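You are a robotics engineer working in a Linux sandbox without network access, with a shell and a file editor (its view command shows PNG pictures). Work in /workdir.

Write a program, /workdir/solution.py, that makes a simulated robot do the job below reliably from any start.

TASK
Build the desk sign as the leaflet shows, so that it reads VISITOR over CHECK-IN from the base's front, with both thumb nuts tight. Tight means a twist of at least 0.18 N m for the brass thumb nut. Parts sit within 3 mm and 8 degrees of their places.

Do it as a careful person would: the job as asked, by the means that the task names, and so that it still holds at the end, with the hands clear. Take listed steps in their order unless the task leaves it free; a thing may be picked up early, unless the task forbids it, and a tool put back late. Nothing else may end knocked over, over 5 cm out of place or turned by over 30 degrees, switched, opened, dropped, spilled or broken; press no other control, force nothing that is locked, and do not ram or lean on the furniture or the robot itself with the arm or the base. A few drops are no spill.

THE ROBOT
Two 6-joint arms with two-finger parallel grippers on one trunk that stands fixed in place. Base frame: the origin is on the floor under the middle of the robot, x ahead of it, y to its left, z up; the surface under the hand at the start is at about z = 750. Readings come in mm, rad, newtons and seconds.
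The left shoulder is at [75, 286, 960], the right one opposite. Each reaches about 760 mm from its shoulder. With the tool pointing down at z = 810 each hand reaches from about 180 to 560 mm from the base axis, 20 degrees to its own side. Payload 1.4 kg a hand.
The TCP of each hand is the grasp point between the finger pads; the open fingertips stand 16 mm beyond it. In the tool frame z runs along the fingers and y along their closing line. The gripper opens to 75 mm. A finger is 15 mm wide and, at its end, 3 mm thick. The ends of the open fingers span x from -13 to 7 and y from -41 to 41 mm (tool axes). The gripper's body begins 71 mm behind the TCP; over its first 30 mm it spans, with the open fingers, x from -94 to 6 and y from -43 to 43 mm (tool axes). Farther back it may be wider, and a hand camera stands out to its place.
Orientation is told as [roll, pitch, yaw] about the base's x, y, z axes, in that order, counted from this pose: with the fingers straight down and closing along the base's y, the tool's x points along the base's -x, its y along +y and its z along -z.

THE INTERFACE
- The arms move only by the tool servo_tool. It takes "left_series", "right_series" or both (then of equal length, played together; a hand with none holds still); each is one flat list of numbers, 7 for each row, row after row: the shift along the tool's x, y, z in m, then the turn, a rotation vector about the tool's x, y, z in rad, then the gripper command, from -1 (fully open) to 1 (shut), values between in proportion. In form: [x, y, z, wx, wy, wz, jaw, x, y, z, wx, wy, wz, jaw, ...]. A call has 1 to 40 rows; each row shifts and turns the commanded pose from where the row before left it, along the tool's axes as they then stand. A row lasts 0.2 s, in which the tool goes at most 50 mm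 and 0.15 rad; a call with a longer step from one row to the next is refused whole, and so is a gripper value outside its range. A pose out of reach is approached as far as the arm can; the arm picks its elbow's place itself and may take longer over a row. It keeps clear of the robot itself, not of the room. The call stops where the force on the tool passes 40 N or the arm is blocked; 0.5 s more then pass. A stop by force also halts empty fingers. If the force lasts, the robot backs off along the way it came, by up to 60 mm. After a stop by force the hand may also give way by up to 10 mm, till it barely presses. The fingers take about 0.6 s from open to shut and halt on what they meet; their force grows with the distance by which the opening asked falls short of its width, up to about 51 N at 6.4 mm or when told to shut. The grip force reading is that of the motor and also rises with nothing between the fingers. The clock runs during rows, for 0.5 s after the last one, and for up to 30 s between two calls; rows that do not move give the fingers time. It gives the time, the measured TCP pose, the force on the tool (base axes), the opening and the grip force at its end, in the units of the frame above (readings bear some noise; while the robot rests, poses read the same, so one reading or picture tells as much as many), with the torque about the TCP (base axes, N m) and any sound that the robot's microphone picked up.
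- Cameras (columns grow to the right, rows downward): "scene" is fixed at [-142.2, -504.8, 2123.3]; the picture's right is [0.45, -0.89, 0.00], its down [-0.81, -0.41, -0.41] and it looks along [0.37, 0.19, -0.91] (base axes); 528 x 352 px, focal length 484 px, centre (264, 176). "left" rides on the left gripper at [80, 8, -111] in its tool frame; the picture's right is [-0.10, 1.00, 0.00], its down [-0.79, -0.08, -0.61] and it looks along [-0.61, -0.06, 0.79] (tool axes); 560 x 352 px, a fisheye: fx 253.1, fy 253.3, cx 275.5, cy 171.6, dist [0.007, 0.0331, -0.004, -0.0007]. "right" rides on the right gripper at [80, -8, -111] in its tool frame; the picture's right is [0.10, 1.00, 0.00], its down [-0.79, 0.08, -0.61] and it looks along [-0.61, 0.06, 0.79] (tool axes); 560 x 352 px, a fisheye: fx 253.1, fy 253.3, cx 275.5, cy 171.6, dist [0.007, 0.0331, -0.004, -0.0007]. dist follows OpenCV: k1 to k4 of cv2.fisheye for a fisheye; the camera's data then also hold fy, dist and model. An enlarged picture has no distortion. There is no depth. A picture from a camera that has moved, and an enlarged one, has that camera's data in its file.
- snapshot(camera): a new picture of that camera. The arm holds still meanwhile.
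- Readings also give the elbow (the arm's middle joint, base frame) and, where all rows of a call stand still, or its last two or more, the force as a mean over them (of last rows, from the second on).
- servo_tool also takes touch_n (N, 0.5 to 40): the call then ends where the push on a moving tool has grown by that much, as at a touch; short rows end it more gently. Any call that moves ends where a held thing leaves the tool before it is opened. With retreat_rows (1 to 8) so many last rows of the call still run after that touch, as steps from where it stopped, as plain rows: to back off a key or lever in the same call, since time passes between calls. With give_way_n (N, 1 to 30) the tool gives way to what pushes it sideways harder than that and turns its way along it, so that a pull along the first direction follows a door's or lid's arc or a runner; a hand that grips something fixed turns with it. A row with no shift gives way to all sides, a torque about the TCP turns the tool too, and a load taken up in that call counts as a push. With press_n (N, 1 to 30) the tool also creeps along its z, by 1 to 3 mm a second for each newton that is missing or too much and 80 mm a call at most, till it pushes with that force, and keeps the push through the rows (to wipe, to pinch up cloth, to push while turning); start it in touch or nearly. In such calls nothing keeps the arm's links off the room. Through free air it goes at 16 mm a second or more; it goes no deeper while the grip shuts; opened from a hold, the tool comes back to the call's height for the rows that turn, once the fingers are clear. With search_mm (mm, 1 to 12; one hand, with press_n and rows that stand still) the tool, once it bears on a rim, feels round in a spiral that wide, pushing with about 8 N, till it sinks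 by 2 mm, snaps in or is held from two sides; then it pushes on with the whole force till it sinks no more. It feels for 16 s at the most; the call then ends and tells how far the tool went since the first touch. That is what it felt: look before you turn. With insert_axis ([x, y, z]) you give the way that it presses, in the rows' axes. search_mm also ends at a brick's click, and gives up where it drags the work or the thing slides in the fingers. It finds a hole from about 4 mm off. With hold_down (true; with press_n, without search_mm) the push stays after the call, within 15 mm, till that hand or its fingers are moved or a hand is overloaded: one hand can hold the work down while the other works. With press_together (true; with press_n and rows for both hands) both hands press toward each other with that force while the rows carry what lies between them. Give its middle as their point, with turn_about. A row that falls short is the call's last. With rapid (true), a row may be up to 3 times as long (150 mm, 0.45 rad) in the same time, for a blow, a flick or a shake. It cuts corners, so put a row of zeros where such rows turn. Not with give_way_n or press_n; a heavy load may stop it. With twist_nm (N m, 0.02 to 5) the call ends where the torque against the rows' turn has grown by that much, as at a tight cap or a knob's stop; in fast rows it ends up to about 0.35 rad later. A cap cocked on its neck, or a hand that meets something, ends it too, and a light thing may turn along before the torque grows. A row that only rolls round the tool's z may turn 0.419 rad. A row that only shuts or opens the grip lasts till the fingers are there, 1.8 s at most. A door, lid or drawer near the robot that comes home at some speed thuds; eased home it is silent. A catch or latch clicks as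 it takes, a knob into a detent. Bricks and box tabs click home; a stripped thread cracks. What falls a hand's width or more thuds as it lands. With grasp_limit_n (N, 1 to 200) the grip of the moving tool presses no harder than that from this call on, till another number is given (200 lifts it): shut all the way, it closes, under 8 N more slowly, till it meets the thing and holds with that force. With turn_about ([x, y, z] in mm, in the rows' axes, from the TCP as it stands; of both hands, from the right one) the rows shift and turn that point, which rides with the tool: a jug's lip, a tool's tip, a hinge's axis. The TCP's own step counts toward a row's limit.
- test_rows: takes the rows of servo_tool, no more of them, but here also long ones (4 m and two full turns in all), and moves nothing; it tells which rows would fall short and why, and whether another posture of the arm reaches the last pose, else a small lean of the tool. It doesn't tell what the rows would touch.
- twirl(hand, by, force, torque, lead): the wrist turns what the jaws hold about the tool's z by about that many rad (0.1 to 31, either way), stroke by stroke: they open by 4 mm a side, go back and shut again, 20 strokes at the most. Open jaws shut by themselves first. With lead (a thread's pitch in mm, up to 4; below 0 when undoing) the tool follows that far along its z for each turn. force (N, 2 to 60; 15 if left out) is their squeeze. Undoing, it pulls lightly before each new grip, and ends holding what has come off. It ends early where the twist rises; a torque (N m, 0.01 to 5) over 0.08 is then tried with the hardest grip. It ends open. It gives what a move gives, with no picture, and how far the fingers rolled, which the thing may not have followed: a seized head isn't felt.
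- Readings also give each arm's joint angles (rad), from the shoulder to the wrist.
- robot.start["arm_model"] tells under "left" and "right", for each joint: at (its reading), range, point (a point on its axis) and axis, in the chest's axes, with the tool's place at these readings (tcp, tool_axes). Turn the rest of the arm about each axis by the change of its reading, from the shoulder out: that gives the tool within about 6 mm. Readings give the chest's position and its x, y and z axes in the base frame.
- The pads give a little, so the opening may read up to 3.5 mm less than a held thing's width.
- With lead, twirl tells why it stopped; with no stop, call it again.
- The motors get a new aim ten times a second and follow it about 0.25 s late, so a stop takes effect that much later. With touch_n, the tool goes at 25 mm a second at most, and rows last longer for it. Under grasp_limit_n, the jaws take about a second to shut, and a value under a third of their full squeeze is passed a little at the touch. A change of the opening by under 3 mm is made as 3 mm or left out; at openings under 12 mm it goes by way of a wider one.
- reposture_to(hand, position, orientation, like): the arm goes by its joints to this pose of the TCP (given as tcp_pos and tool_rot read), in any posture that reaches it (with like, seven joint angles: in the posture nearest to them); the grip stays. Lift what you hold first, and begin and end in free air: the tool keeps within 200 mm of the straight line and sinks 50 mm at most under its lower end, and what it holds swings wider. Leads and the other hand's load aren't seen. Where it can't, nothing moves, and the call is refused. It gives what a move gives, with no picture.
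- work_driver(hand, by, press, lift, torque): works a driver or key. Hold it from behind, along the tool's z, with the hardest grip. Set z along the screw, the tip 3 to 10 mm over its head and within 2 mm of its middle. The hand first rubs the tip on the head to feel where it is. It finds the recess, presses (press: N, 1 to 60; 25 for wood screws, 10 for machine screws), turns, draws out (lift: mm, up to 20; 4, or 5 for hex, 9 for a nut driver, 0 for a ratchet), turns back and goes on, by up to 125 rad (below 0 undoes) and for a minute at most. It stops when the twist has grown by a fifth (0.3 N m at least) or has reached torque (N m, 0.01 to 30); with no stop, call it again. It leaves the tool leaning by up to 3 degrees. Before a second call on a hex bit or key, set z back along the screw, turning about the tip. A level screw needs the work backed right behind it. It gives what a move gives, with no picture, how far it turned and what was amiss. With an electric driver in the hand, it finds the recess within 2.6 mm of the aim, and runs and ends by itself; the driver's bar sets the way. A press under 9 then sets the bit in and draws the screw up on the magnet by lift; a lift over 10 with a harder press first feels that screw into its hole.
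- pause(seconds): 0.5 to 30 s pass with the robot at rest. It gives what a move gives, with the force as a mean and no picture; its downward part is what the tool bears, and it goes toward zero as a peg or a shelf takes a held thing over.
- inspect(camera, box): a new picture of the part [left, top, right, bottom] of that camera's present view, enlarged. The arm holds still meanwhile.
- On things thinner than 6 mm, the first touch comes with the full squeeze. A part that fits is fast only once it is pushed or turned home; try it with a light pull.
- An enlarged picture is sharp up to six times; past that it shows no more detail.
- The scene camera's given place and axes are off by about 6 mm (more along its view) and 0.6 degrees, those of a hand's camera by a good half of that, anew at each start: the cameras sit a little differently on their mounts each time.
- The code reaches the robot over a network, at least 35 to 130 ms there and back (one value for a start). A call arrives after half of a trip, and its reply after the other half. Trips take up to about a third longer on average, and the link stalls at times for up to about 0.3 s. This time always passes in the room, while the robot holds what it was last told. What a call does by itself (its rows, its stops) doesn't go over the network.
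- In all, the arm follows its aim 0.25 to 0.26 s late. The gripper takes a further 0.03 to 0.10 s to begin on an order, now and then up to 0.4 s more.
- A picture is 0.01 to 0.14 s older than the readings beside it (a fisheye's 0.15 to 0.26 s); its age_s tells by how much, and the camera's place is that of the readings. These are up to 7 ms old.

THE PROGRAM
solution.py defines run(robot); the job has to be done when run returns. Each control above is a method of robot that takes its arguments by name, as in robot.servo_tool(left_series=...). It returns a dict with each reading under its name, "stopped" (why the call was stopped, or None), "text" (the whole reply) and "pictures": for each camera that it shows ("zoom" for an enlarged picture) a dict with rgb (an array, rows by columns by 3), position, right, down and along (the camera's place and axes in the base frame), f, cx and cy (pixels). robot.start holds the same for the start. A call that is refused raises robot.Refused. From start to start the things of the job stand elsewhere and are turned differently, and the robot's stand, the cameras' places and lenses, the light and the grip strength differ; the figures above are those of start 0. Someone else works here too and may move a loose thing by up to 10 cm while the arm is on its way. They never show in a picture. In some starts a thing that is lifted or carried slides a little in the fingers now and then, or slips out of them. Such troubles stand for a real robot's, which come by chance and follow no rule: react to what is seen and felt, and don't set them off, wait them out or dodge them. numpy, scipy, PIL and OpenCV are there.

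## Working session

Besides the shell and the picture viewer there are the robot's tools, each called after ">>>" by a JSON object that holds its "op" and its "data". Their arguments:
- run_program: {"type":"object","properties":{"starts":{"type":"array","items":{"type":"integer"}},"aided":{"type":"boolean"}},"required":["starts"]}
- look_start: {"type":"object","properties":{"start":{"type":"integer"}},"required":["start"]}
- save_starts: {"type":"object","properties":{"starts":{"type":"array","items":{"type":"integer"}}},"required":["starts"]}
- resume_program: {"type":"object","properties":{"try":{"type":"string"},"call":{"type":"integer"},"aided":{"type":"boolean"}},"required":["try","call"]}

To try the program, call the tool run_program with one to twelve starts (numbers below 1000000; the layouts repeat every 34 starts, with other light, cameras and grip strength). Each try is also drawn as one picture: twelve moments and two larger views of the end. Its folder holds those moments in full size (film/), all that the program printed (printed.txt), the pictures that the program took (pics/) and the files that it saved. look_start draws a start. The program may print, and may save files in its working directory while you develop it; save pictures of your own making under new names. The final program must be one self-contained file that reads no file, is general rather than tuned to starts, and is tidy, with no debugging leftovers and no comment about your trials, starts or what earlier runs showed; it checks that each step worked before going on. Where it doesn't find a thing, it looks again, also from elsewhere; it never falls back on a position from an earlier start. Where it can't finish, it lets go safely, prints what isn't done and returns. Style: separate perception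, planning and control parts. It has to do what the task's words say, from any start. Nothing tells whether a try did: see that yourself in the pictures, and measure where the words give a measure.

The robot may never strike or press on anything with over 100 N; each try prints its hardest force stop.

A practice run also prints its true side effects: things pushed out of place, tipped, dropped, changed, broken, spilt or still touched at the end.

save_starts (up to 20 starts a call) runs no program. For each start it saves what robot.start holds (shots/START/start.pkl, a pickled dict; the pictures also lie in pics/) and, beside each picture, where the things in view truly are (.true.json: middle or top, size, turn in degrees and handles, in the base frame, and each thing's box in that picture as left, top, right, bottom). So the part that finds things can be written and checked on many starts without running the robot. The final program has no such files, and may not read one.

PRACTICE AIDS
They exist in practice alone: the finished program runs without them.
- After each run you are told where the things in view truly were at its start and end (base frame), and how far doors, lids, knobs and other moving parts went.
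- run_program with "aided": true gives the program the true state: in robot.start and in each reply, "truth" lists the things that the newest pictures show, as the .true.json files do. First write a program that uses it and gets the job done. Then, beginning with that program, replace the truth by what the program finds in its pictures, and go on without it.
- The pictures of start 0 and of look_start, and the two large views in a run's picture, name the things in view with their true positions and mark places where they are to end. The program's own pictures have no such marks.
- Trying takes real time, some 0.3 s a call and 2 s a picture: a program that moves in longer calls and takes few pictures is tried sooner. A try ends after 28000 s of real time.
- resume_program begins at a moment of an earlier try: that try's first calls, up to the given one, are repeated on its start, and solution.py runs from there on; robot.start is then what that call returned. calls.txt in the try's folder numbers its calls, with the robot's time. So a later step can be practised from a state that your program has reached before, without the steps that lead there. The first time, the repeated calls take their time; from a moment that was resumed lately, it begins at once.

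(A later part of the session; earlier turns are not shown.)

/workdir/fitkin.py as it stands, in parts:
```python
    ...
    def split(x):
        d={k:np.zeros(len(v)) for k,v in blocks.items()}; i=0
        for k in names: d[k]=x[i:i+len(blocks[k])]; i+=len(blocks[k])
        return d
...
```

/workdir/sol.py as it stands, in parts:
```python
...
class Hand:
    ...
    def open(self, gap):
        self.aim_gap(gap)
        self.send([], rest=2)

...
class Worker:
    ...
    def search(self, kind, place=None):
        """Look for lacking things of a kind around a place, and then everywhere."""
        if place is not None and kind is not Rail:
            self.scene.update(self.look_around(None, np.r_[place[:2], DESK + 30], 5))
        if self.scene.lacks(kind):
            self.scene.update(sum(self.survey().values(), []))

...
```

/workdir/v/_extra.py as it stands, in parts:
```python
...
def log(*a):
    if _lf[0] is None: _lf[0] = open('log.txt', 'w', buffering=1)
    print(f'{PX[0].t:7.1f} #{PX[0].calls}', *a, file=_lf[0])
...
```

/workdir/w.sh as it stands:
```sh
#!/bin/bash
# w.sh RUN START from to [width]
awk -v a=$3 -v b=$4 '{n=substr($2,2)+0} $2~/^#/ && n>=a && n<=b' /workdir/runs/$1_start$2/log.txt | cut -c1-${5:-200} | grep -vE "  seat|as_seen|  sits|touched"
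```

```bash
cd /workdir && cat > nl.py <<'EOF'
import re,sys
f=f'/workdir/runs/{sys.argv[1]}_start{sys.argv[2]}/log.txt'; a,b=map(int,sys.argv[3:5]) if len(sys.argv)>3 else (0,9999)
line='';on=False;last=999
for l in open(f):
    p=l.split()
    if len(p)<3 or not p[1].startswith('#'): continue
    n=int(p[1][1:])
    if not a<=n<=b: continue
    if 'STEP start_nut' in l or 'STEP tighten' in l: on=True
    if not on and len(sys.argv)<=3: continue
    m=re.search(r'turn (\S+) \(aim (\S+)\) M (\S+) gap (\S+) at \[(.*)\]',l)
    if m:
        y=float(m.group(1)); x=[float(v) for v in m.group(5).split()]
        if y>last+5 and line: print(line); line=''
        small=abs(y-float(m.group(2)))<10 and abs(y-last)<10
        line+= f' {float(m.group(3))*100:.0f}' if small else f' | #{n} {y:.0f}° M{float(m.group(3))*100:.0f} g{m.group(4)} ({x[0]:.0f},{x[1]:.0f},{x[2]:.0f})'
        last=y
    elif re.search('STEP|TROUBLE|tight|thread|as_seen|rise',l):
        if line: print(line); line=''
        if 'tighten [' not in l and 'recover' not in l: print(' '.join(p[1:])[:100])
print(line)
EOF
python nl.py 040 74 | cut -c1-200; python nl.py 040 81 780 999| cut -c1-200
```

```text
#755 STEP start_nut (0.0, -152.0)
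#774 as_seen fit 0.87 guide 1 [ 0.3 -0.5 1.6 -0.3]
#777 thread [ 0.3 -0.2 1.7] gap 24.6 M 0.04 1
#778 thread [0.4 0. 1.3] gap 24.6 M 0.06 1
#780 thread [ 1.5 -0.4 -2.8] gap 24.6 M 0.06 29
#786 as_seen fit 0.90 guide 1 [-0. -0.3 0.7 0.1]
#790 thread [-0.7 0.1 1.4] gap 24.6 M 0.01 1
#791 thread [-0.6 0.3 1. ] gap 24.6 M -0.02 1
#793 thread [ 2.5 -0.6 -4.1] gap 24.6 M 0.02 29
#796 STEP tighten_nut (0.0, -152.0)
#798 as_seen fit 0.86 guide 1 [ 0.1 0.3 2. -0. ]
 | #804 20° M6 g25.4 (2,-1,10) | #805 -51° M11 g25.4 (2,-3,10) | #806 -124° M7 g25.4 (0,-3,10)
 | #812 21° M10 g25.0 (2,-0,8) | #813 -51° M7 g25.0 (3,-4,8)
 | #818 42° M11 g24.2 (1,-0,9) 10 11 9 9 8 7 9 8 10 9 10 7
#830 tight False
 | #835 21° M10 g25.0 (1,-0,9) | #836 -52° M6 g25.0 (2,-2,8) | #837 -124° M9 g25.0 (0,-3,8)
 | #843 21° M8 g25.4 (3,-0,9) | #844 -52° M11 g25.4 (3,-4,8)
 | #849 41° M10 g24.6 (0,-0,8) 10 11 13 5 11 10 11 11 12 11 9 13
#861 tight False
 | #866 21° M11 g25.0 (2,-0,9) | #867 -51° M6 g25.0 (2,-4,9) | #868 -124° M6 g25.0 (-0,-4,9)
 | #874 21° M10 g25.0 (2,-0,9) | #875 -51° M6 g25.0 (3,-4,9) | #876 -124° M11 g24.6 (-1,-4,9)
 | #882 21° M8 g25.4 (2,-0,8) | #883 -51° M12 g25.4 (3,-2,8) | #884 -124° M9 g25.4 (-0,-3,8)
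 | #890 21° M9 g25.0 (2,0,9) | #891 -51° M7 g25.0 (2,-3,8) | #892 -124° M9 g25.0 (-0,-3,8)
 | #898 21° M12 g25.4 (2,-0,9) | #899 -51° M9 g25.4 (2,-3,9) | #900 -124° M12 g25.0 (-0,-3,9)
 | #906 21° M8 g25.0 (3,-0,8) | #907 -51° M11 g25.0 (3,-3,8) | #908 -124° M12 g25.0 (-1,-4,8)
 | #914 21° M16 g25.4 (3,0,9)
#915 TROUBLE the right arm stopped: stopped in row 18 (right hand): the held thing left the tool; th
#919 STEP tighten_nut (0.0, -152.0)
#921 as_seen fit 0.87 guide 1 [0.1 0.2 2.4 0.1]
#927 TROUBLE the right arm stopped: stopped in row 18 (right hand): the held thing left the tool; th
#931 STEP tighten_nut (0.0, -152.0)
#933 as_seen fit 0.85 guide 1 [ 0.1 0.3 2.2 -0.1]
#939 TROUBLE the right arm stopped: stopped in row 20 (right hand): the held thing left the tool; th
#943 STEP tighten_nut (0.0, -152.0)
#945 as_seen fit 0.87 guide 1 [ 0.1 -0.1 2.4 0. ]
 17 | #952 -51° M13 g25.0 (0,-2,8) | #953 -123° M25 g25.0 (-1,-4,8)
#959 TROUBLE the right arm stopped: stopped in row 14 (right hand): the held thing left the tool; th
#963 STEP tighten_nut (0.0, -152.0)
#965 as_seen fit 0.86 guide 1 [-0.1 0.4 1.7 -0.1]
 | #971 21° M18 g25.4 (-1,-1,8) | #972 -51° M14 g25.0 (0,-1,8) | #973 -122° M23 g25.0 (0,-3,7)
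#979 TROUBLE the right arm stopped: stopped in row 13 (right hand): the held thing left the tool; th
#983 STEP tighten_nut (0.0, -152.0)
#985 as_seen fit 0.82 guide 1 [-0.1 0.3 0.4 0. ]
 | #991 20° M19 g25.4 (-2,-1,8) | #992 -52° M13 g24.2 (6,-7,8)
#993 TROUBLE the right arm stopped: stopped in row 8 (right hand): the held thing left the tool; the
#997 STEP tighten_nut (0.0, -152.0)
#999 as_seen fit 0.81 guide 1 [-0.2 0.6 2.6 0.1]
 | #1005 20° M22 g25.4 (-0,-2,9) | #1006 -52° M11 g25.0 (0,-3,9) | #1007 -123° M21 g25.0 (-1,-4,9)
 | #1013 20° M17 g25.4 (-2,-3,9) | #1014 -52° M12 g25.0 (1,-4,9) | #1015 -125° M5 g13.3 (-8,-15,7)
#1016 TROUBLE the right arm stopped: stopped in row 1 (right hand): the held thing left the tool; th

 | #780 41° M40 g24.3 (-1,-2,7) 45
#781 tight True
#786 as_seen fit 0.96 guide 1 [-0. 1.1 0.2 0.2]
#786 rise Nut@[ 359 -302 888] 0.5 fit 0.89
#786 STEP start_nut (0.0, 152.0)
#805 as_seen fit 0.41 guide 1 [ 0. 0.3 0.2 -0.7]
#811 thread [ 1.8 -0.6 2.1] gap 24.3 M -0.04 1
#812 thread [ 1.6 -0.6 1.5] gap 24.3 M 0.05 1
#814 thread [ 2.6 -1.4 -5.6] gap 24.3 M 0.12 29
#817 STEP tighten_nut (0.0, 152.0)
#819 as_seen fit 0.67 guide 1 [-0.2 0.2 0.3 0. ]
 | #825 -12° M8 g25.5 (2,0,7) | #826 -84° M8 g25.5 (1,-3,7) | #827 -157° M6 g25.5 (-1,-3,6)
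 | #832 -12° M10 g24.8 (2,0,7) | #833 -84° M11 g24.8 (2,-4,7) | #834 -156° M9 g24.8 (-2,-4,6)
 | #839 -12° M8 g25.4 (2,0,8) | #840 -84° M10 g25.4 (2,-3,8) | #841 -157° M8 g25.4 (-1,-3,8)
 | #846 -12° M9 g25.0 (0,0,8) | #847 -84° M11 g25.0 (1,-2,8) | #848 -157° M7 g25.0 (-0,-3,8)
 | #853 -12° M8 g25.2 (2,0,7) | #854 -84° M8 g25.2 (1,-3,7) | #855 -157° M11 g25.1 (-1,-3,7)
 | #860 -12° M7 g25.2 (1,0,9) | #861 -84° M9 g25.2 (2,-2,10) | #862 -157° M5 g25.2 (-1,-2,9)
 | #867 -12° M7 g24.7 (1,0,7) | #868 -84° M8 g24.7 (2,-3,7) | #869 -156° M11 g24.7 (-1,-3,7)
 | #874 -12° M9 g25.4 (1,0,8) | #875 -84° M11 g25.4 (1,-2,8) | #876 -157° M9 g25.4 (-1,-2,8)
 | #881 -12° M5 g24.8 (2,0,7) | #882 -84° M11 g24.7 (2,-3,8) | #883 -156° M9 g24.7 (-1,-3,7)
 | #888 -12° M11 g25.2 (2,0,8)
#889 TROUBLE the left arm stopped: stopped in row 16 (left hand): the held thing left the tool; the 
#893 STEP tighten_nut (0.0, 152.0)
#896 as_seen fit 0.63 guide 1 [0.3 1.8 1.1 0.1]
#902 TROUBLE the left arm stopped: stopped in row 18 (left hand): the held thing left the tool; the 
#906 STEP tighten_nut (0.0, 152.0)
#908 as_seen fit 0.64 guide 1 [-0.1 0.8 1.3 0.1]
#914 TROUBLE the left arm stopped: stopped in row 19 (left hand): the held thing left the tool; the 
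#919 STEP tighten_nut (0.0, 152.0)
#921 as_seen fit 0.59 guide 1 [-0. 1.2 0.8 0. ]
 5
#928 TROUBLE the left arm stopped: stopped in row 9 (left hand): the held thing left the tool; the c
#932 STEP tighten_nut (0.0, 152.0)
#934 as_seen fit 0.68 guide 1 [0.1 1.4 0.8 0. ]
 8
#941 TROUBLE the left arm stopped: stopped in row 1 (left hand): the held thing left the tool; the c
#945 STEP tighten_nut (0.0, 152.0)
#947 as_seen fit 0.69 guide 1 [0. 1.2 1.4 0.1]
 24 | #954 -84° M12 g25.5 (0,2,8) | #955 -155° M14 g25.0 (9,0,8)
 | #960 -12° M14 g18.7 (12,-2,6)
 | #965 10° M39 g24.8 (-1,-0,8) 30 37 39 38 37 36 41 45 42 40 40 42 43 41 40 42 43 40 47 40 41 42 45 47 41 44
#991 tight True
#996 as_seen fit 0.82 guide 1 [ 0.1 1.9 2.6 -1. ]
#996 rise Nut@[359 2 887] 0.6 fit 0.87
```

```bash
cd /workdir && ./w.sh 040 73 705 750 170; echo; ./w.sh 040 91 645 690 170; echo;  ./w.sh 040 90 845 880 170
```

```text
 1402.2 #705   mount [ -0.4  -0.3 136.8  -0.1  -0.3 134.4] gap 27.2
 1405.0 #706   mount [ -0.7  -0.4 137.5  -0.8  -0.4 134.1] gap 27.2
 1408.5 #708   mount [ -0.3   0.2 118.8  -0.4   0.2 119.2] gap 27.2
 1417.2 #713   rise Rail@[ 360 -150  869] -0.1 fit 0.88
 1420.5 #715   rise Rail@[ 360 -150  869] 0.3 fit 0.91
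 1420.5 #715 STEP start_nut (0.0, -152.0)
 1433.7 #721   study Nut@[ 378 -398  770] [ 377.6 -400.1  770.9] z[-0. -0.  1.] yaw-11 -> [ 378.4 -398.4  770. ] z[-0. -0.  1.] yaw-11 fit 0.88
 1433.7 #721  pick right Nut@[ 378 -398  770] [ 378.4 -398.4  770. ] z[-0.  0.  1.] yaw49 w25 z[ 0.  0. -1.] tip[ 0.  0. -4.] c0.0
 1439.5 #723   confirm Nut@[ 377 -401  770] fit 0.77 [ 0.  -0.   0.  -0.9 -2.1  0.3] OK 1
 1444.2 #726 TROUBLE a thumb nut is not between the fingers None < take pick handle advance fetch start_nut
 1444.2 #726 STEP recover
 1450.3 #730  search Nut [ 376.31 -399.55  770.33]
 1463.7 #738  now ['Nut@[384  84 771]', 'Nut@[ 339 -448  770]']
 1463.7 #738 STEP start_nut (0.0, -152.0)
 1476.8 #744   study Nut@[ 339 -448  770] [ 338.9 -448.4  770.1] z[-0.  0.  1.] yaw4 -> [ 338.9 -448.2  770.2] z[0. 0. 1.] yaw4 fit 0.80
 1476.8 #744  pick right Nut@[ 339 -448  770] [ 338.9 -448.2  770.2] z[0. 0. 1.] yaw4 w25 z[ 0.  0. -1.] tip[ 0.  0. -4.] c0.0
 1482.6 #746   confirm Nut@[ 338 -448  771] fit 0.79 [ 0.  -0.  -0.  -0.7  0.1  0.5] OK 1

 1291.1 #646   mount [ -0.   -0.2 119.    1.3  -0.2 119.4] gap 27.4
 1300.0 #651   rise Rail@[ 360 -101  869] 0.6 fit 0.94
 1304.5 #653   rise Rail@[ 360 -101  869] -0.9 fit 0.92
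 1304.5 #653 STEP start_nut (0.0, -152.0)
 1318.3 #659   study Nut@[ 415 -289  762] [ 414.7 -289.9  762.4] z[-0.96  0.27 -0.02] yaw94 -> [ 415.2 -289.1  762.4] z[-1.    0.   -0.01] yaw94 fit 0.62
 1318.3 #659  pick right Nut@[ 415 -289  762] [ 415.2 -289.1  762.4] z[ 1.    0.   -0.01] yaw94 w25 z[-1.  0. -0.] tip[-4.  0.  2.] c1.0
 1326.8 #661   confirm Nut@[ 416 -290  762] fit 0.91 [ 0.   0.   0.9  0.7 -0.8  0.1] OK 1
 1331.8 #664 TROUBLE a thumb nut is not between the fingers None < take pick handle advance fetch start_nut
 1331.8 #664 STEP recover
 1337.9 #668  search Nut [ 415.19 -290.    762.49]
 1354.3 #676  now ['Nut@[352 142 771]', 'Nut@[ 461 -251  758]']
 1354.3 #676 STEP start_nut (0.0, -152.0)
 1367.4 #682   study Nut@[ 461 -250  758] [ 460.5 -250.5  758. ] z[-0. -0.  1.] yaw4 -> [ 460.7 -250.1  758. ] z[-0.  0.  1.] yaw4 fit 0.85
 1367.4 #682  pick right Nut@[ 461 -250  758] [ 460.7 -250.1  758. ] z[-0. -0.  1.] yaw-71 w25 z[ 0.  0. -1.] tip[ 0.  0. -4.] c0.0
 1373.0 #684   confirm Nut@[ 461 -250  758] fit 0.73 [-0.  -0.  -0.   0.3  0.4  0.1] OK 1
 1379.5 #689   in hand fit 0.75 (tool axes) [ 0.1 -0.9  0.  -0.1  0.1 -0.2]
 1379.5 #689   held gap 24.9

 1823.3 #846   rise Nut@[ 409 -353  888] 1.3 fit 0.73
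 1823.3 #846 STEP start_nut (0.0, 152.0)
 1837.4 #852   study Nut@[397  28 771] [397.3  27.7 770.6] z[-0. -0.  1.] yaw7 -> [396.6  28.  771. ] z[ 0. -0.  1.] yaw7 fit 0.84
 1837.4 #852  pick right Nut@[397  28 771] [396.6  28.  771. ] z[0. 0. 1.] yaw7 w25 z[ 0.17  0.   -0.98] tip[ 1.  0. -4.] c0.0
 1847.9 #855   confirm Nut@[397  28 771] fit 0.00 [ 0. -0.  0.  0.  0.  0.] NOT THERE 1
 1855.3 #859   confirm Nut@[397  28 771] fit 0.00 [ 0. -0.  0.  0.  0.  0.] NOT THERE 2
 1855.3 #859 TROUBLE a thumb nut is not where it was None < pick handle advance fetch start_nut
 1855.3 #859 STEP recover
 1861.1 #862  search Nut [396.57  27.95 771.01]
 1887.8 #871  now ['Nut@[443  74 772]']
 1887.8 #871 STEP start_nut (0.0, 152.0)
 1900.5 #877   study Nut@[445  75 771] [442.8  73.9 772. ] z[-0. -0.  1.] yaw-12 -> [444.7  75.1 771.4] z[ 0. -0.  1.] yaw-12 fit 0.86
 1900.5 #877  pick right Nut@[445  75 771] [444.7  75.1 771.4] z[ 0. -0.  1.] yaw48 w25 z[ 0.34  0.   -0.94] tip[ 2.  0. -4.] c0.0
 1916.7 #880    trim 5.0 (5.0, 2)
```

```bash
cd /workdir && ./w.sh 040 82 645 875 190; ./w.sh 040 82 1110 1175 190
```

```text
 1308.9 #647 STEP check_row VISITOR
 1312.0 #655 STEP put_rail False
 1312.0 #655  pick right Rail@[ 403 -250  764] [ 402.8 -249.9  764. ] z[-0. -0.  1.] yaw1 w28 z[ 0.  0. -1.] tip[   0. -115.   -6.] c0.0
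 1319.6 #657   confirm Rail@[ 404 -250  764] fit 0.94 [ 0.  -0.  -0.1  0.9  0.3 -0.3] OK 1
 1325.9 #662   in hand fit 0.92 (tool axes) [ 0.  -0.5 -0.3  1.2  0.5 -0.6]
 1325.9 #662   held gap 27.4
 1332.2 #665   in hand fit 0.74 (tool axes) [ 0.1 -0.4 -0.2  1.3  0.4 -0.6]
 1339.0 #668   mount [ -0.5  -1.8 138.3  -1.3  -2.8 162.5] gap 27.4
 1342.6 #669   mount [ -0.4  -0.1 138.8  -0.6  -0.1 139.3] gap 27.3
 1345.6 #670   mount [  0.1  -0.1 138.    2.9  -0.1 138.2] gap 27.3
 1349.3 #672   mount [ -0.2  -1.  122.1   1.4  -1.  121.5] gap 27.3
 1359.0 #677   rise Rail@[ 309 -250  869] 0.6 fit 0.85
 1362.5 #679   rise Rail@[ 309 -250  869] 5.1 fit 0.44
 1365.3 #681   rise Rail@[ 309 -250  869] inf fit 0.20
 1368.6 #683   rise Rail@[ 309 -250  869] inf fit 0.19
 1368.6 #683 TROUBLE the rail doesn't sit on its seat Rail@[ 309 -250  869] < put_rail work run <module> _run_code _run_module_as_main
 1368.6 #683 STEP recover
 1373.1 #686  search Rail [ 308.9  -249.59  869.5 ]
 1373.1 #686  survey
 1446.3 #732  now ['Nut@[ 325 -502  771]', 'Nut@[336  -9 771]', 'Rail@[ 311 -249  880]']
 1446.3 #732 STEP put_rail False
 1446.3 #732  pick right Rail@[ 311 -249  880] [ 310.7 -249.   880. ] z[-0.06  0.07  1.  ] yaw-1 w28 z[ 0.  0. -1.] tip[   0. -115.   -6.] c0.0
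 1458.9 #734   confirm Rail@[ 311 -249  880] fit 0.38 [0. 0. 0. 0. 0. 0.] NOT THERE 1
 1465.5 #738   confirm Rail@[ 313 -248  880] fit 0.83 [ 0.  -0.  -0.5  1.9  1.1  0.4] OK 2
 1481.0 #744   held gap 27.3
 1485.6 #747   in hand fit 0.71 (tool axes) [-0.   0.1  0.2  0.8 -0.2 -0.4]
 1494.0 #751   mount [  0.1  -1.1 139.5  -1.9  -2.  163.2] gap 27.3
 1497.3 #752   mount [ -1.3   0.7 139.1  -0.5   0.7 139.6] gap 27.3
 1500.3 #753   mount [ -1.3   0.5 139.7   0.8   0.5 137.8] gap 27.3
 1504.0 #755   mount [ -1.2  -0.2 121.6   0.2  -0.2 121.5] gap 27.3
 1513.6 #760   rise Rail@[ 309 -250  869] 0.9 fit 0.84
 1517.1 #762   rise Rail@[ 309 -250  869] 4.9 fit 0.43
 1519.9 #764   rise Rail@[ 309 -250  869] inf fit 0.15
 1523.3 #766   rise Rail@[ 309 -250  869] inf fit 0.20
 1523.3 #766 TROUBLE the rail doesn't sit on its seat Rail@[ 309 -250  869] < put_rail work run <module> _run_code _run_module_as_main
 1523.3 #766 STEP recover
 1527.5 #769  search Rail [ 308.9  -249.59  869.5 ]
 1527.5 #769  survey
 1603.2 #815  now ['Nut@[ 325 -502  771]', 'Nut@[336  -9 771]', 'Rail@[ 311 -249  881]']
 1603.2 #815 STEP put_rail False
 1603.2 #815  pick right Rail@[ 311 -249  881] [ 310.9 -248.7  881.1] z[ 0.13 -0.07  0.99] yaw179 w28 z[ 0.   -0.17 -0.98] tip[   0. -115.   -6.] c0.5
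 1620.8 #818   confirm Rail@[ 314 -247  882] fit 0.69 [ 0.  -0.   0.7  2.8  1.4  1.3] OK 1
 1628.1 #823 TROUBLE a pose is out of reach None < posture_for line lift_off pick handle advance fetch
 1628.1 #823 STEP recover
 1634.4 #827  search Rail [ 315.02 -248.01  883.02]
 1634.4 #827  survey
 1707.2 #873  now ['Nut@[ 325 -502  771]', 'Nut@[336  -9 771]']
 1707.2 #873 STEP put_rail False
 1707.2 #873  search Rail None
 1707.2 #873  survey
 2179.7 #1115  now ['Nut@[ 325 -502  771]', 'Nut@[336  -9 771]', 'Rail@[ 309 -249  876]']
 2179.7 #1115 TROUBLE a rail is not found None < put_rail work run <module> _run_code _run_module_as_main
 2179.7 #1115 STEP recover
 2193.3 #1118 STEP put_rail False
 2193.3 #1118  pick right Rail@[ 309 -249  876] [ 309.4 -248.6  876.4] z[-0.12  0.04  0.99] yaw-0 w28 z[ 0.  0. -1.] tip[  0. -85.  -6.] c2.5
 2197.3 #1120   confirm Rail@[ 312 -251  877] fit 0.54 [ 0.  -0.  -0.7  2.2 -2.9  0.3] OK 1
 2213.8 #1128   held gap 27.3
 2218.5 #1131   in hand fit 0.71 (tool axes) [ 0.1  0.5  0.3 -1.6 -0.  -0. ]
 2222.8 #1133   mount [  0.2  -1.5 138.1  -0.4  -2.5 163.1] gap 27.3
 2226.6 #1134   mount [ -0.2  -0.7 137.3   1.7  -0.7 134.9] gap 27.3
 2229.9 #1135   mount [ -0.2  -0.3 138.3   0.5  -0.3 135.6] gap 27.3
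 2233.2 #1137   mount [ -0.7  -0.8 120.1  -0.8  -0.8 118.3] gap 27.3
 2240.7 #1142   rise Rail@[ 309 -250  869] -0.4 fit 0.90
 2245.8 #1144   rise Rail@[ 309 -250  869] -0.2 fit 0.87
 2245.8 #1144 STEP start_nut (0.0, -152.0)
 2257.6 #1150   study Nut@[ 327 -503  771] [ 325.4 -502.3  770.7] z[-0.  0.  1.] yaw-7 -> [ 326.6 -502.6  770.8] z[0. 0. 1.] yaw-7 fit 0.84
 2257.6 #1150  pick right Nut@[ 327 -503  771] [ 326.6 -502.6  770.8] z[ 0. -0.  1.] yaw23 w25 z[ 0.  0. -1.] tip[ 0.  0. -4.] c0.0
 2263.5 #1152   confirm Nut@[ 325 -503  771] fit 0.78 [ 0.  -0.   0.  -1.8 -0.1  0.3] OK 1
 2271.1 #1156    trim 1.6 (1.2,)
 2274.0 #1159   in hand fit 0.82 (tool axes) [-0.  -0.8 -0.  -1.1  0.1 -1.3]
 2274.0 #1159   held gap 24.3
 2279.9 #1162   in hand fit 0.70 (tool axes) [ 0.1 -0.7  0.  -1.   0.2 -1.3]
 2291.0 #1168   thread [-0.9 -1.2 -6.2] gap 24.3 M 0.1 1
 2292.8 #1169   thread [-1.3 -1.1 -6.3] gap 24.3 M -0.01 1
 2302.1 #1171   thread [ 1.2 -0.6 -7. ] gap 24.3 M 0.08 29
 2306.6 #1174 STEP tighten_nut (0.0, -152.0)
```

```bash
cd /workdir; ls; wc -l src/*.py; cat src/00_head.py src/80_hand.py
```

```text
__pycache__
build.py
cal
campose.py
compat.py
dev.py
devlog.py
devx.py
dm.py
e1.py
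e10.py
e11.py
e2.py
e3.py
e4.py
e5.py
e6.py
e7.py
e8.py
e9.py
ed.py
fing.py
fitkin.py
geo.py
ih0.py
ih1.py
ih2.py
ih3.py
ih4.py
ihb.py
jb.py
k1.py
k10.py
k2.py
k3.py
k4.py
k5.pkl
k5.py
k6.py
k7.py
k8.py
k9.py
kc.py
lg.sh
meas.py
mk.sh
mksc.py
mont.py
nl.py
o.py
o2.py
o3.py
off.py
pc.py
pics
pl.py
pl2.py
pl3.py
q1.py
q10.py
q11.py
q12.py
q13.py
q14.py
q15.py
q16.py
q17.py
q18.py
q19.py
q2.py
q20.py
q21.py
q3.py
q30.py
q31.py
q32.py
q33.py
q4.py
q5.py
q6.py
q7.py
q8.py
q9.py
rd.py
runs
sc
shots
sol.py
solution.py
src
src_old1
src_old2
src_old3
src_old4
src_old5
src_old6
src_old7
start0
sv.py
t1.py
t2.py
tcal.py
tr.py
tr.sh
v
views.py
w.sh
xl.py
    30 src/00_head.py
   121 src/10_geometry.py
   156 src/20_arm.py
   320 src/30_shapes.py
   224 src/40_picture.py
   156 src/45_adjust.py
   342 src/50_find.py
    79 src/55_letters.py
   197 src/60_scene.py
   231 src/70_plan.py
   403 src/75_grasps.py
   236 src/80_hand.py
   304 src/85_skills.py
   256 src/90_worker.py
   209 src/95_job.py
  3264 total
"""Build the desk sign: VISITOR over CHECK-IN, both thumb nuts tight.

Parts: geometry and models, perception, planning, control, the job.
Lengths are in mm, angles in rad, poses are 4 x 4 matrices in the robot's base frame.
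"""
import copy
import functools
import itertools
from collections import Counter, namedtuple

import cv2
import numpy as np
from scipy import ndimage
from scipy.sparse import coo_matrix
from scipy.sparse.csgraph import connected_components
from scipy.spatial import ConvexHull, cKDTree
from scipy.spatial.transform import Rotation


class Trouble(Exception):
    """A step didn't work out; `thing` is no longer where it was thought to be."""

    def __init__(self, message, thing=None):
        super().__init__(message)
        self.thing = thing


class Bump(Trouble):
    """An arm has met something, which may have moved."""



# ======================================================================================
# Control: one hand
# ======================================================================================

HALF_BAND = np.array([0.004, 0.015, 0.015, 0.010, 0.012, 0.011])
TRIM_GAIN = np.array([1.0, 1.0, 0.7, 0.75, 1.0, 1.0])
STIFFNESS = np.array([80.0, 80.0, 80.0, 10.0, 10.0, 10.0]) * 1000
ROW_SHIFT, ROW_TURN, MAX_ROWS, FAST = 45.0, 0.14, 40, 60.0


class Hand:
    """Moves one arm. Its joints stop short of their command by a friction band, so each
    command is sent that far beyond its goal; the bands are learned on the way."""

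    def __init__(self, robot, side):
        self.robot, self.side = robot, side
        self.reading = robot.start
        read = self.read_pose()
        self.arm = Arm(side, inverse(read) @ camera_pose(robot.start["pictures"][side]))
        self.command = self.joints
        self.band, self.anchored, self.strain = HALF_BAND.copy(), np.zeros(6), 0.0
        self.jaw, self.white = -1.0, np.zeros(3, np.float32)
        self.lens = Picture(robot.start["pictures"][side], self.arm, self.command, self.gap, self.white)
        self.held, self.grip, self.width = None, None, 0.0

    def read_pose(self):
        axes = Rotation.from_euler("xyz", self.reading[self.side + "_tool_rot"]).as_matrix()
        return frame(axes @ FINGERS_DOWN, self.reading[self.side + "_tcp_pos"])

    @property
    def joints(self):
        return self.arm.backward(self.read_pose())

    @property
    def preload(self):
        return preload_of(self.command, self.joints)

    @property
    def tool(self):
        return self.arm.true_tool(self.joints, self.preload)

    @property
    def gap(self):
        return self.reading[self.side + "_finger_gap"]

    @property
    def twist(self):
        """The torque against a clockwise turn about the vertical, with the joints' friction."""
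        return self.reading[self.side + "_moment"][2]

    @property
    def grasp(self):
        return Grasp(inverse(self.grip), self.width, 0.0)

    @property
    def holds(self):
        return self.held is not None and self.width - 4 < self.gap < self.width + 2.5

    def look(self):
        data = self.robot.snapshot(camera=self.side)["pictures"][self.side]
        return Picture(data, self.arm, self.command, self.gap, self.white)

    def zoom(self, points, least=60.0):
        """An enlarged picture that holds these points."""
        pixels = self.lens.seen_from(self.joints).project(points)
        size = np.array(self.lens.rgb.shape[1::-1])
        half = np.clip(np.ptp(pixels, axis=0).max() / 2 + 8, least / 2, size[1] / 2)
        middle = np.clip((pixels.min(0) + pixels.max(0)) / 2, half, size - half)
        box = np.r_[middle - half, middle + half].round().tolist()
        data = self.robot.inspect(camera=self.side, box=box)["pictures"]["zoom"]
        return Picture(data, self.arm, self.command, self.gap, self.white)

    def send(self, commands, rest=1, **options):
        """Play one row for each joint command, and some rows that stand still."""
        poses = [self.arm.forward(joints) for joints in [self.command, *commands]]
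        steps = [inverse(a) @ b for a, b in zip(poses, poses[1:])] + [np.eye(4)] * rest
        rows = np.array([[*(step[:3, 3] / 1000), *rotation_vector(step), self.jaw] for step in steps])
        for first in range(0, len(rows), MAX_ROWS):
            series = {self.side + "_series": rows[first:first + MAX_ROWS].ravel().tolist()}
            try:
                self.reading = self.robot.servo_tool(**series, **options)
                stopped = self.reading["stopped"] or ("short" in self.reading["text"] and "it fell short")
            except self.robot.Refused as refusal:
                stopped = refusal
            if stopped:
                self.command, self.anchored, self.strain = self.joints, np.zeros(6), 0.0
                bumped = any(word in str(stopped) for word in ("force", "blocked"))
                raise (Bump if bumped else Trouble)(f"the {self.side} arm stopped: {stopped}")
        self.command = commands[-1] if len(commands) else self.command

    def _rows_to(self, start, end, pace):
        """Commands from one to another in steps that a row can make."""
        for count in itertools.count(1):
            commands = np.linspace(start, end, count + 1)
            poses = [self.arm.forward(joints) for joints in commands]
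            steps = np.array([difference(a, b) for a, b in zip(poses, poses[1:])])
            turn, move = np.linalg.norm(steps.reshape(-1, 2, 3), axis=2).max(0)
            if turn < ROW_TURN and move < ROW_SHIFT and (np.abs(end - start) * LEVERS).max() < pace * count:
                return list(commands[1:])

    def follow(self, postures, pace=FAST, dwell=1, strains=None, least=0.2):
        """Go through these postures, in a straight line of the joints from each to the next.

        With strains, the commands lie that much farther still, to push on something. In free
        air the joints come to rest a band short of the command; that tells where the command
        is, and how wide the bands are."""
        commands, here, free = [self.command], self.joints, strains is None
        lead, run = self.command - here - self.strain, np.zeros(6)
        for posture, strain in zip(postures, [0.0] * len(postures) if free else strains):
            step = posture - here
            moving = np.abs(step) * LEVERS > np.where(step * lead >= self.band * np.abs(step) / 2, 0, least)
            posture = np.where(moving, posture, here)
            turned = np.where(moving, np.sign(step) * self.band, lead)
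            if np.abs(turned - lead).max() > 0.004:
                commands += self._rows_to(commands[-1], here + turned + self.strain, FAST)
            commands += self._rows_to(commands[-1], posture + turned + strain, pace)
            commands += commands[-1:] * dwell
            run = np.where(moving & (run * step < 0), 0, run) + posture - here
            here, lead, self.strain = posture, turned, strain
        before = self.joints
        self.send(commands[1:], (4 if pace > FAST / 2 else 2) - dwell)
        if free:
            way = np.sign(lead)
            slid = (np.abs(run) > 0.015) | ((self.joints - before) * way * LEVERS > 0.4)
            short = (self.command - self.joints) * way - self.band
            self.band = self.band + 0.15 * np.clip(short, -0.01, 0.01) * (self.anchored == -way)
            self.anchored = np.where(slid, way, 0)
            stuck = np.clip(self.command - self.joints, -self.band, self.band)
            self.command = self.joints + np.where(slid, way * self.band, stuck)

    def posture_for(self, tool):
        """The joints for a true pose, with the backlash of the way there."""
        joints = self.arm.joints_for(tool, self.preload, 0.0)
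        if joints is None:
            raise Trouble("a pose is out of reach")
        moving = np.abs(joints - self.joints) > 0.001
        preload = np.where(moving, np.sign(joints - self.joints), self.preload)
        better = self.arm.joints_for(tool, preload, 0.0)
        return joints if better is None else better

    def line(self, *goals, pace=15.0):
        """Go through true poses in straight lines."""
        postures = []
        for start, goal in zip([self.tool, *goals], goals):
            twist = difference(start, goal)
            count = int(max(np.linalg.norm(twist[3:]) / 14, np.linalg.norm(twist[:3]) / 0.1)) + 1
            postures += [self.posture_for(nudged(start, twist * (k + 1) / count)) for k in range(count)]
        self.follow(postures, pace, dwell=0)

    def push(self, stages, point, pace=4.0):
        """Go through true poses while a point of the tool pushes with a force; stages are
        pairs of a pose and a force."""
        postures = [self.posture_for(tool) for tool, _ in stages]
        strains = [self.arm.point_rates(joints, point) @ force / STIFFNESS
                   for joints, (_, force) in zip(postures, stages)]
        self.follow(postures, pace, dwell=0, strains=strains, least=0.7)

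    def trim(self, goal, within=1.0, tries=5):
        """Bring the tool to a true pose near by; gives the error left. Small steps scatter, so a
        little more error will do after each try."""
        for attempt in range(tries + 1):
            twist = difference(self.tool, goal)
            error = max(np.linalg.norm(twist[3:]), 60 * np.linalg.norm(twist[:3]))
            if error < within * (1 + 0.3 * attempt) or attempt == tries:
                return error
            step = self.posture_for(goal) - self.joints
            miss = np.abs(step) * LEVERS
            self.follow([self.joints + TRIM_GAIN * step * (miss > 0.5 * min(within, miss.max()))], dwell=0)

    def relax(self):
        """Take the push out of the joints."""
        self.send(self._rows_to(self.command, self.joints, FAST), rest=0)
        self.anchored, self.strain = np.zeros(6), 0.0

    def anchor(self):
        """Move every joint a little, upward, to learn where its command is."""
        self.follow([self.joints - 0.03 * np.r_[np.sign(self.joints[0]), 1, 1, np.sign(self.joints[3:])]])

    def aim_gap(self, gap):
        """The fingers go to this gap during the next move."""
        self.jaw = float(np.clip(1 - 2 * gap / MAX_GAP, -1, 1))

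    def open(self, gap):
        self.aim_gap(gap)
        self.send([], rest=2)

    def shut(self, squeeze=200):
        self.aim_gap(0)
        self.send([], rest=2, grasp_limit_n=squeeze)

    def take(self, thing, grasp):
        """Shut on a thing; the pads centre it and turn it square to themselves."""
        self.shut()
        self.held, self.width = thing, grasp.width
        off = inverse(self.tool) @ thing.pose @ grasp.entry
        self.grip = twist_frame(np.r_[rotation_vector(off), off[:3, 3]] * (0, 1, 0, 1, 0, 1)) @ inverse(grasp.tool)
        if not self.holds:
            raise Trouble(f"{thing.name} is not between the fingers")
        thing.pinched = np.abs(grasp.tool[:3, 1]).argmax()

    def find_held(self, others, *points):
        """A picture of the held thing and of these points, and the grip that it shows; other
        things may hide a part of it."""
        thing = self.held
        if not self.holds:
            raise Trouble(f"{thing.name} is no longer between the fingers")
        thing.pose = self.tool @ self.grip
        picture = self.look() if isinstance(thing, Rail) else self.zoom(np.concatenate([thing.corners, *points]), 130)
        return picture, find_in_hand(thing, self.grip, picture, others)

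    def measure(self, others, *points):
        """Correct the grip by such a picture; gives the picture."""
        picture, self.grip = self.find_held(others, *points)
        return picture

    def release(self):
        """Open gently and draw the fingers back."""
        self.relax()
        if self.jaw == 1:
            self.open(self.gap + 18)
        if self.held is not None:
            self.held.pinched = None
        self.held = None
        self.withdraw()

    def lift(self):
        self.line(raised(self.tool, leeway(self.arm, self.tool, raised, (*LIFTS, 10))))

    def withdraw(self):
        """Go back along the fingers, or else upward, as far as the arm can."""
        tool = self.tool
        for move, distances in ((backed, APPROACHES), (raised, LIFTS), (backed, (20, 10))):
            if distance := leeway(self.arm, tool, move, distances):
                return self.line(move(tool, distance), pace=20)
```

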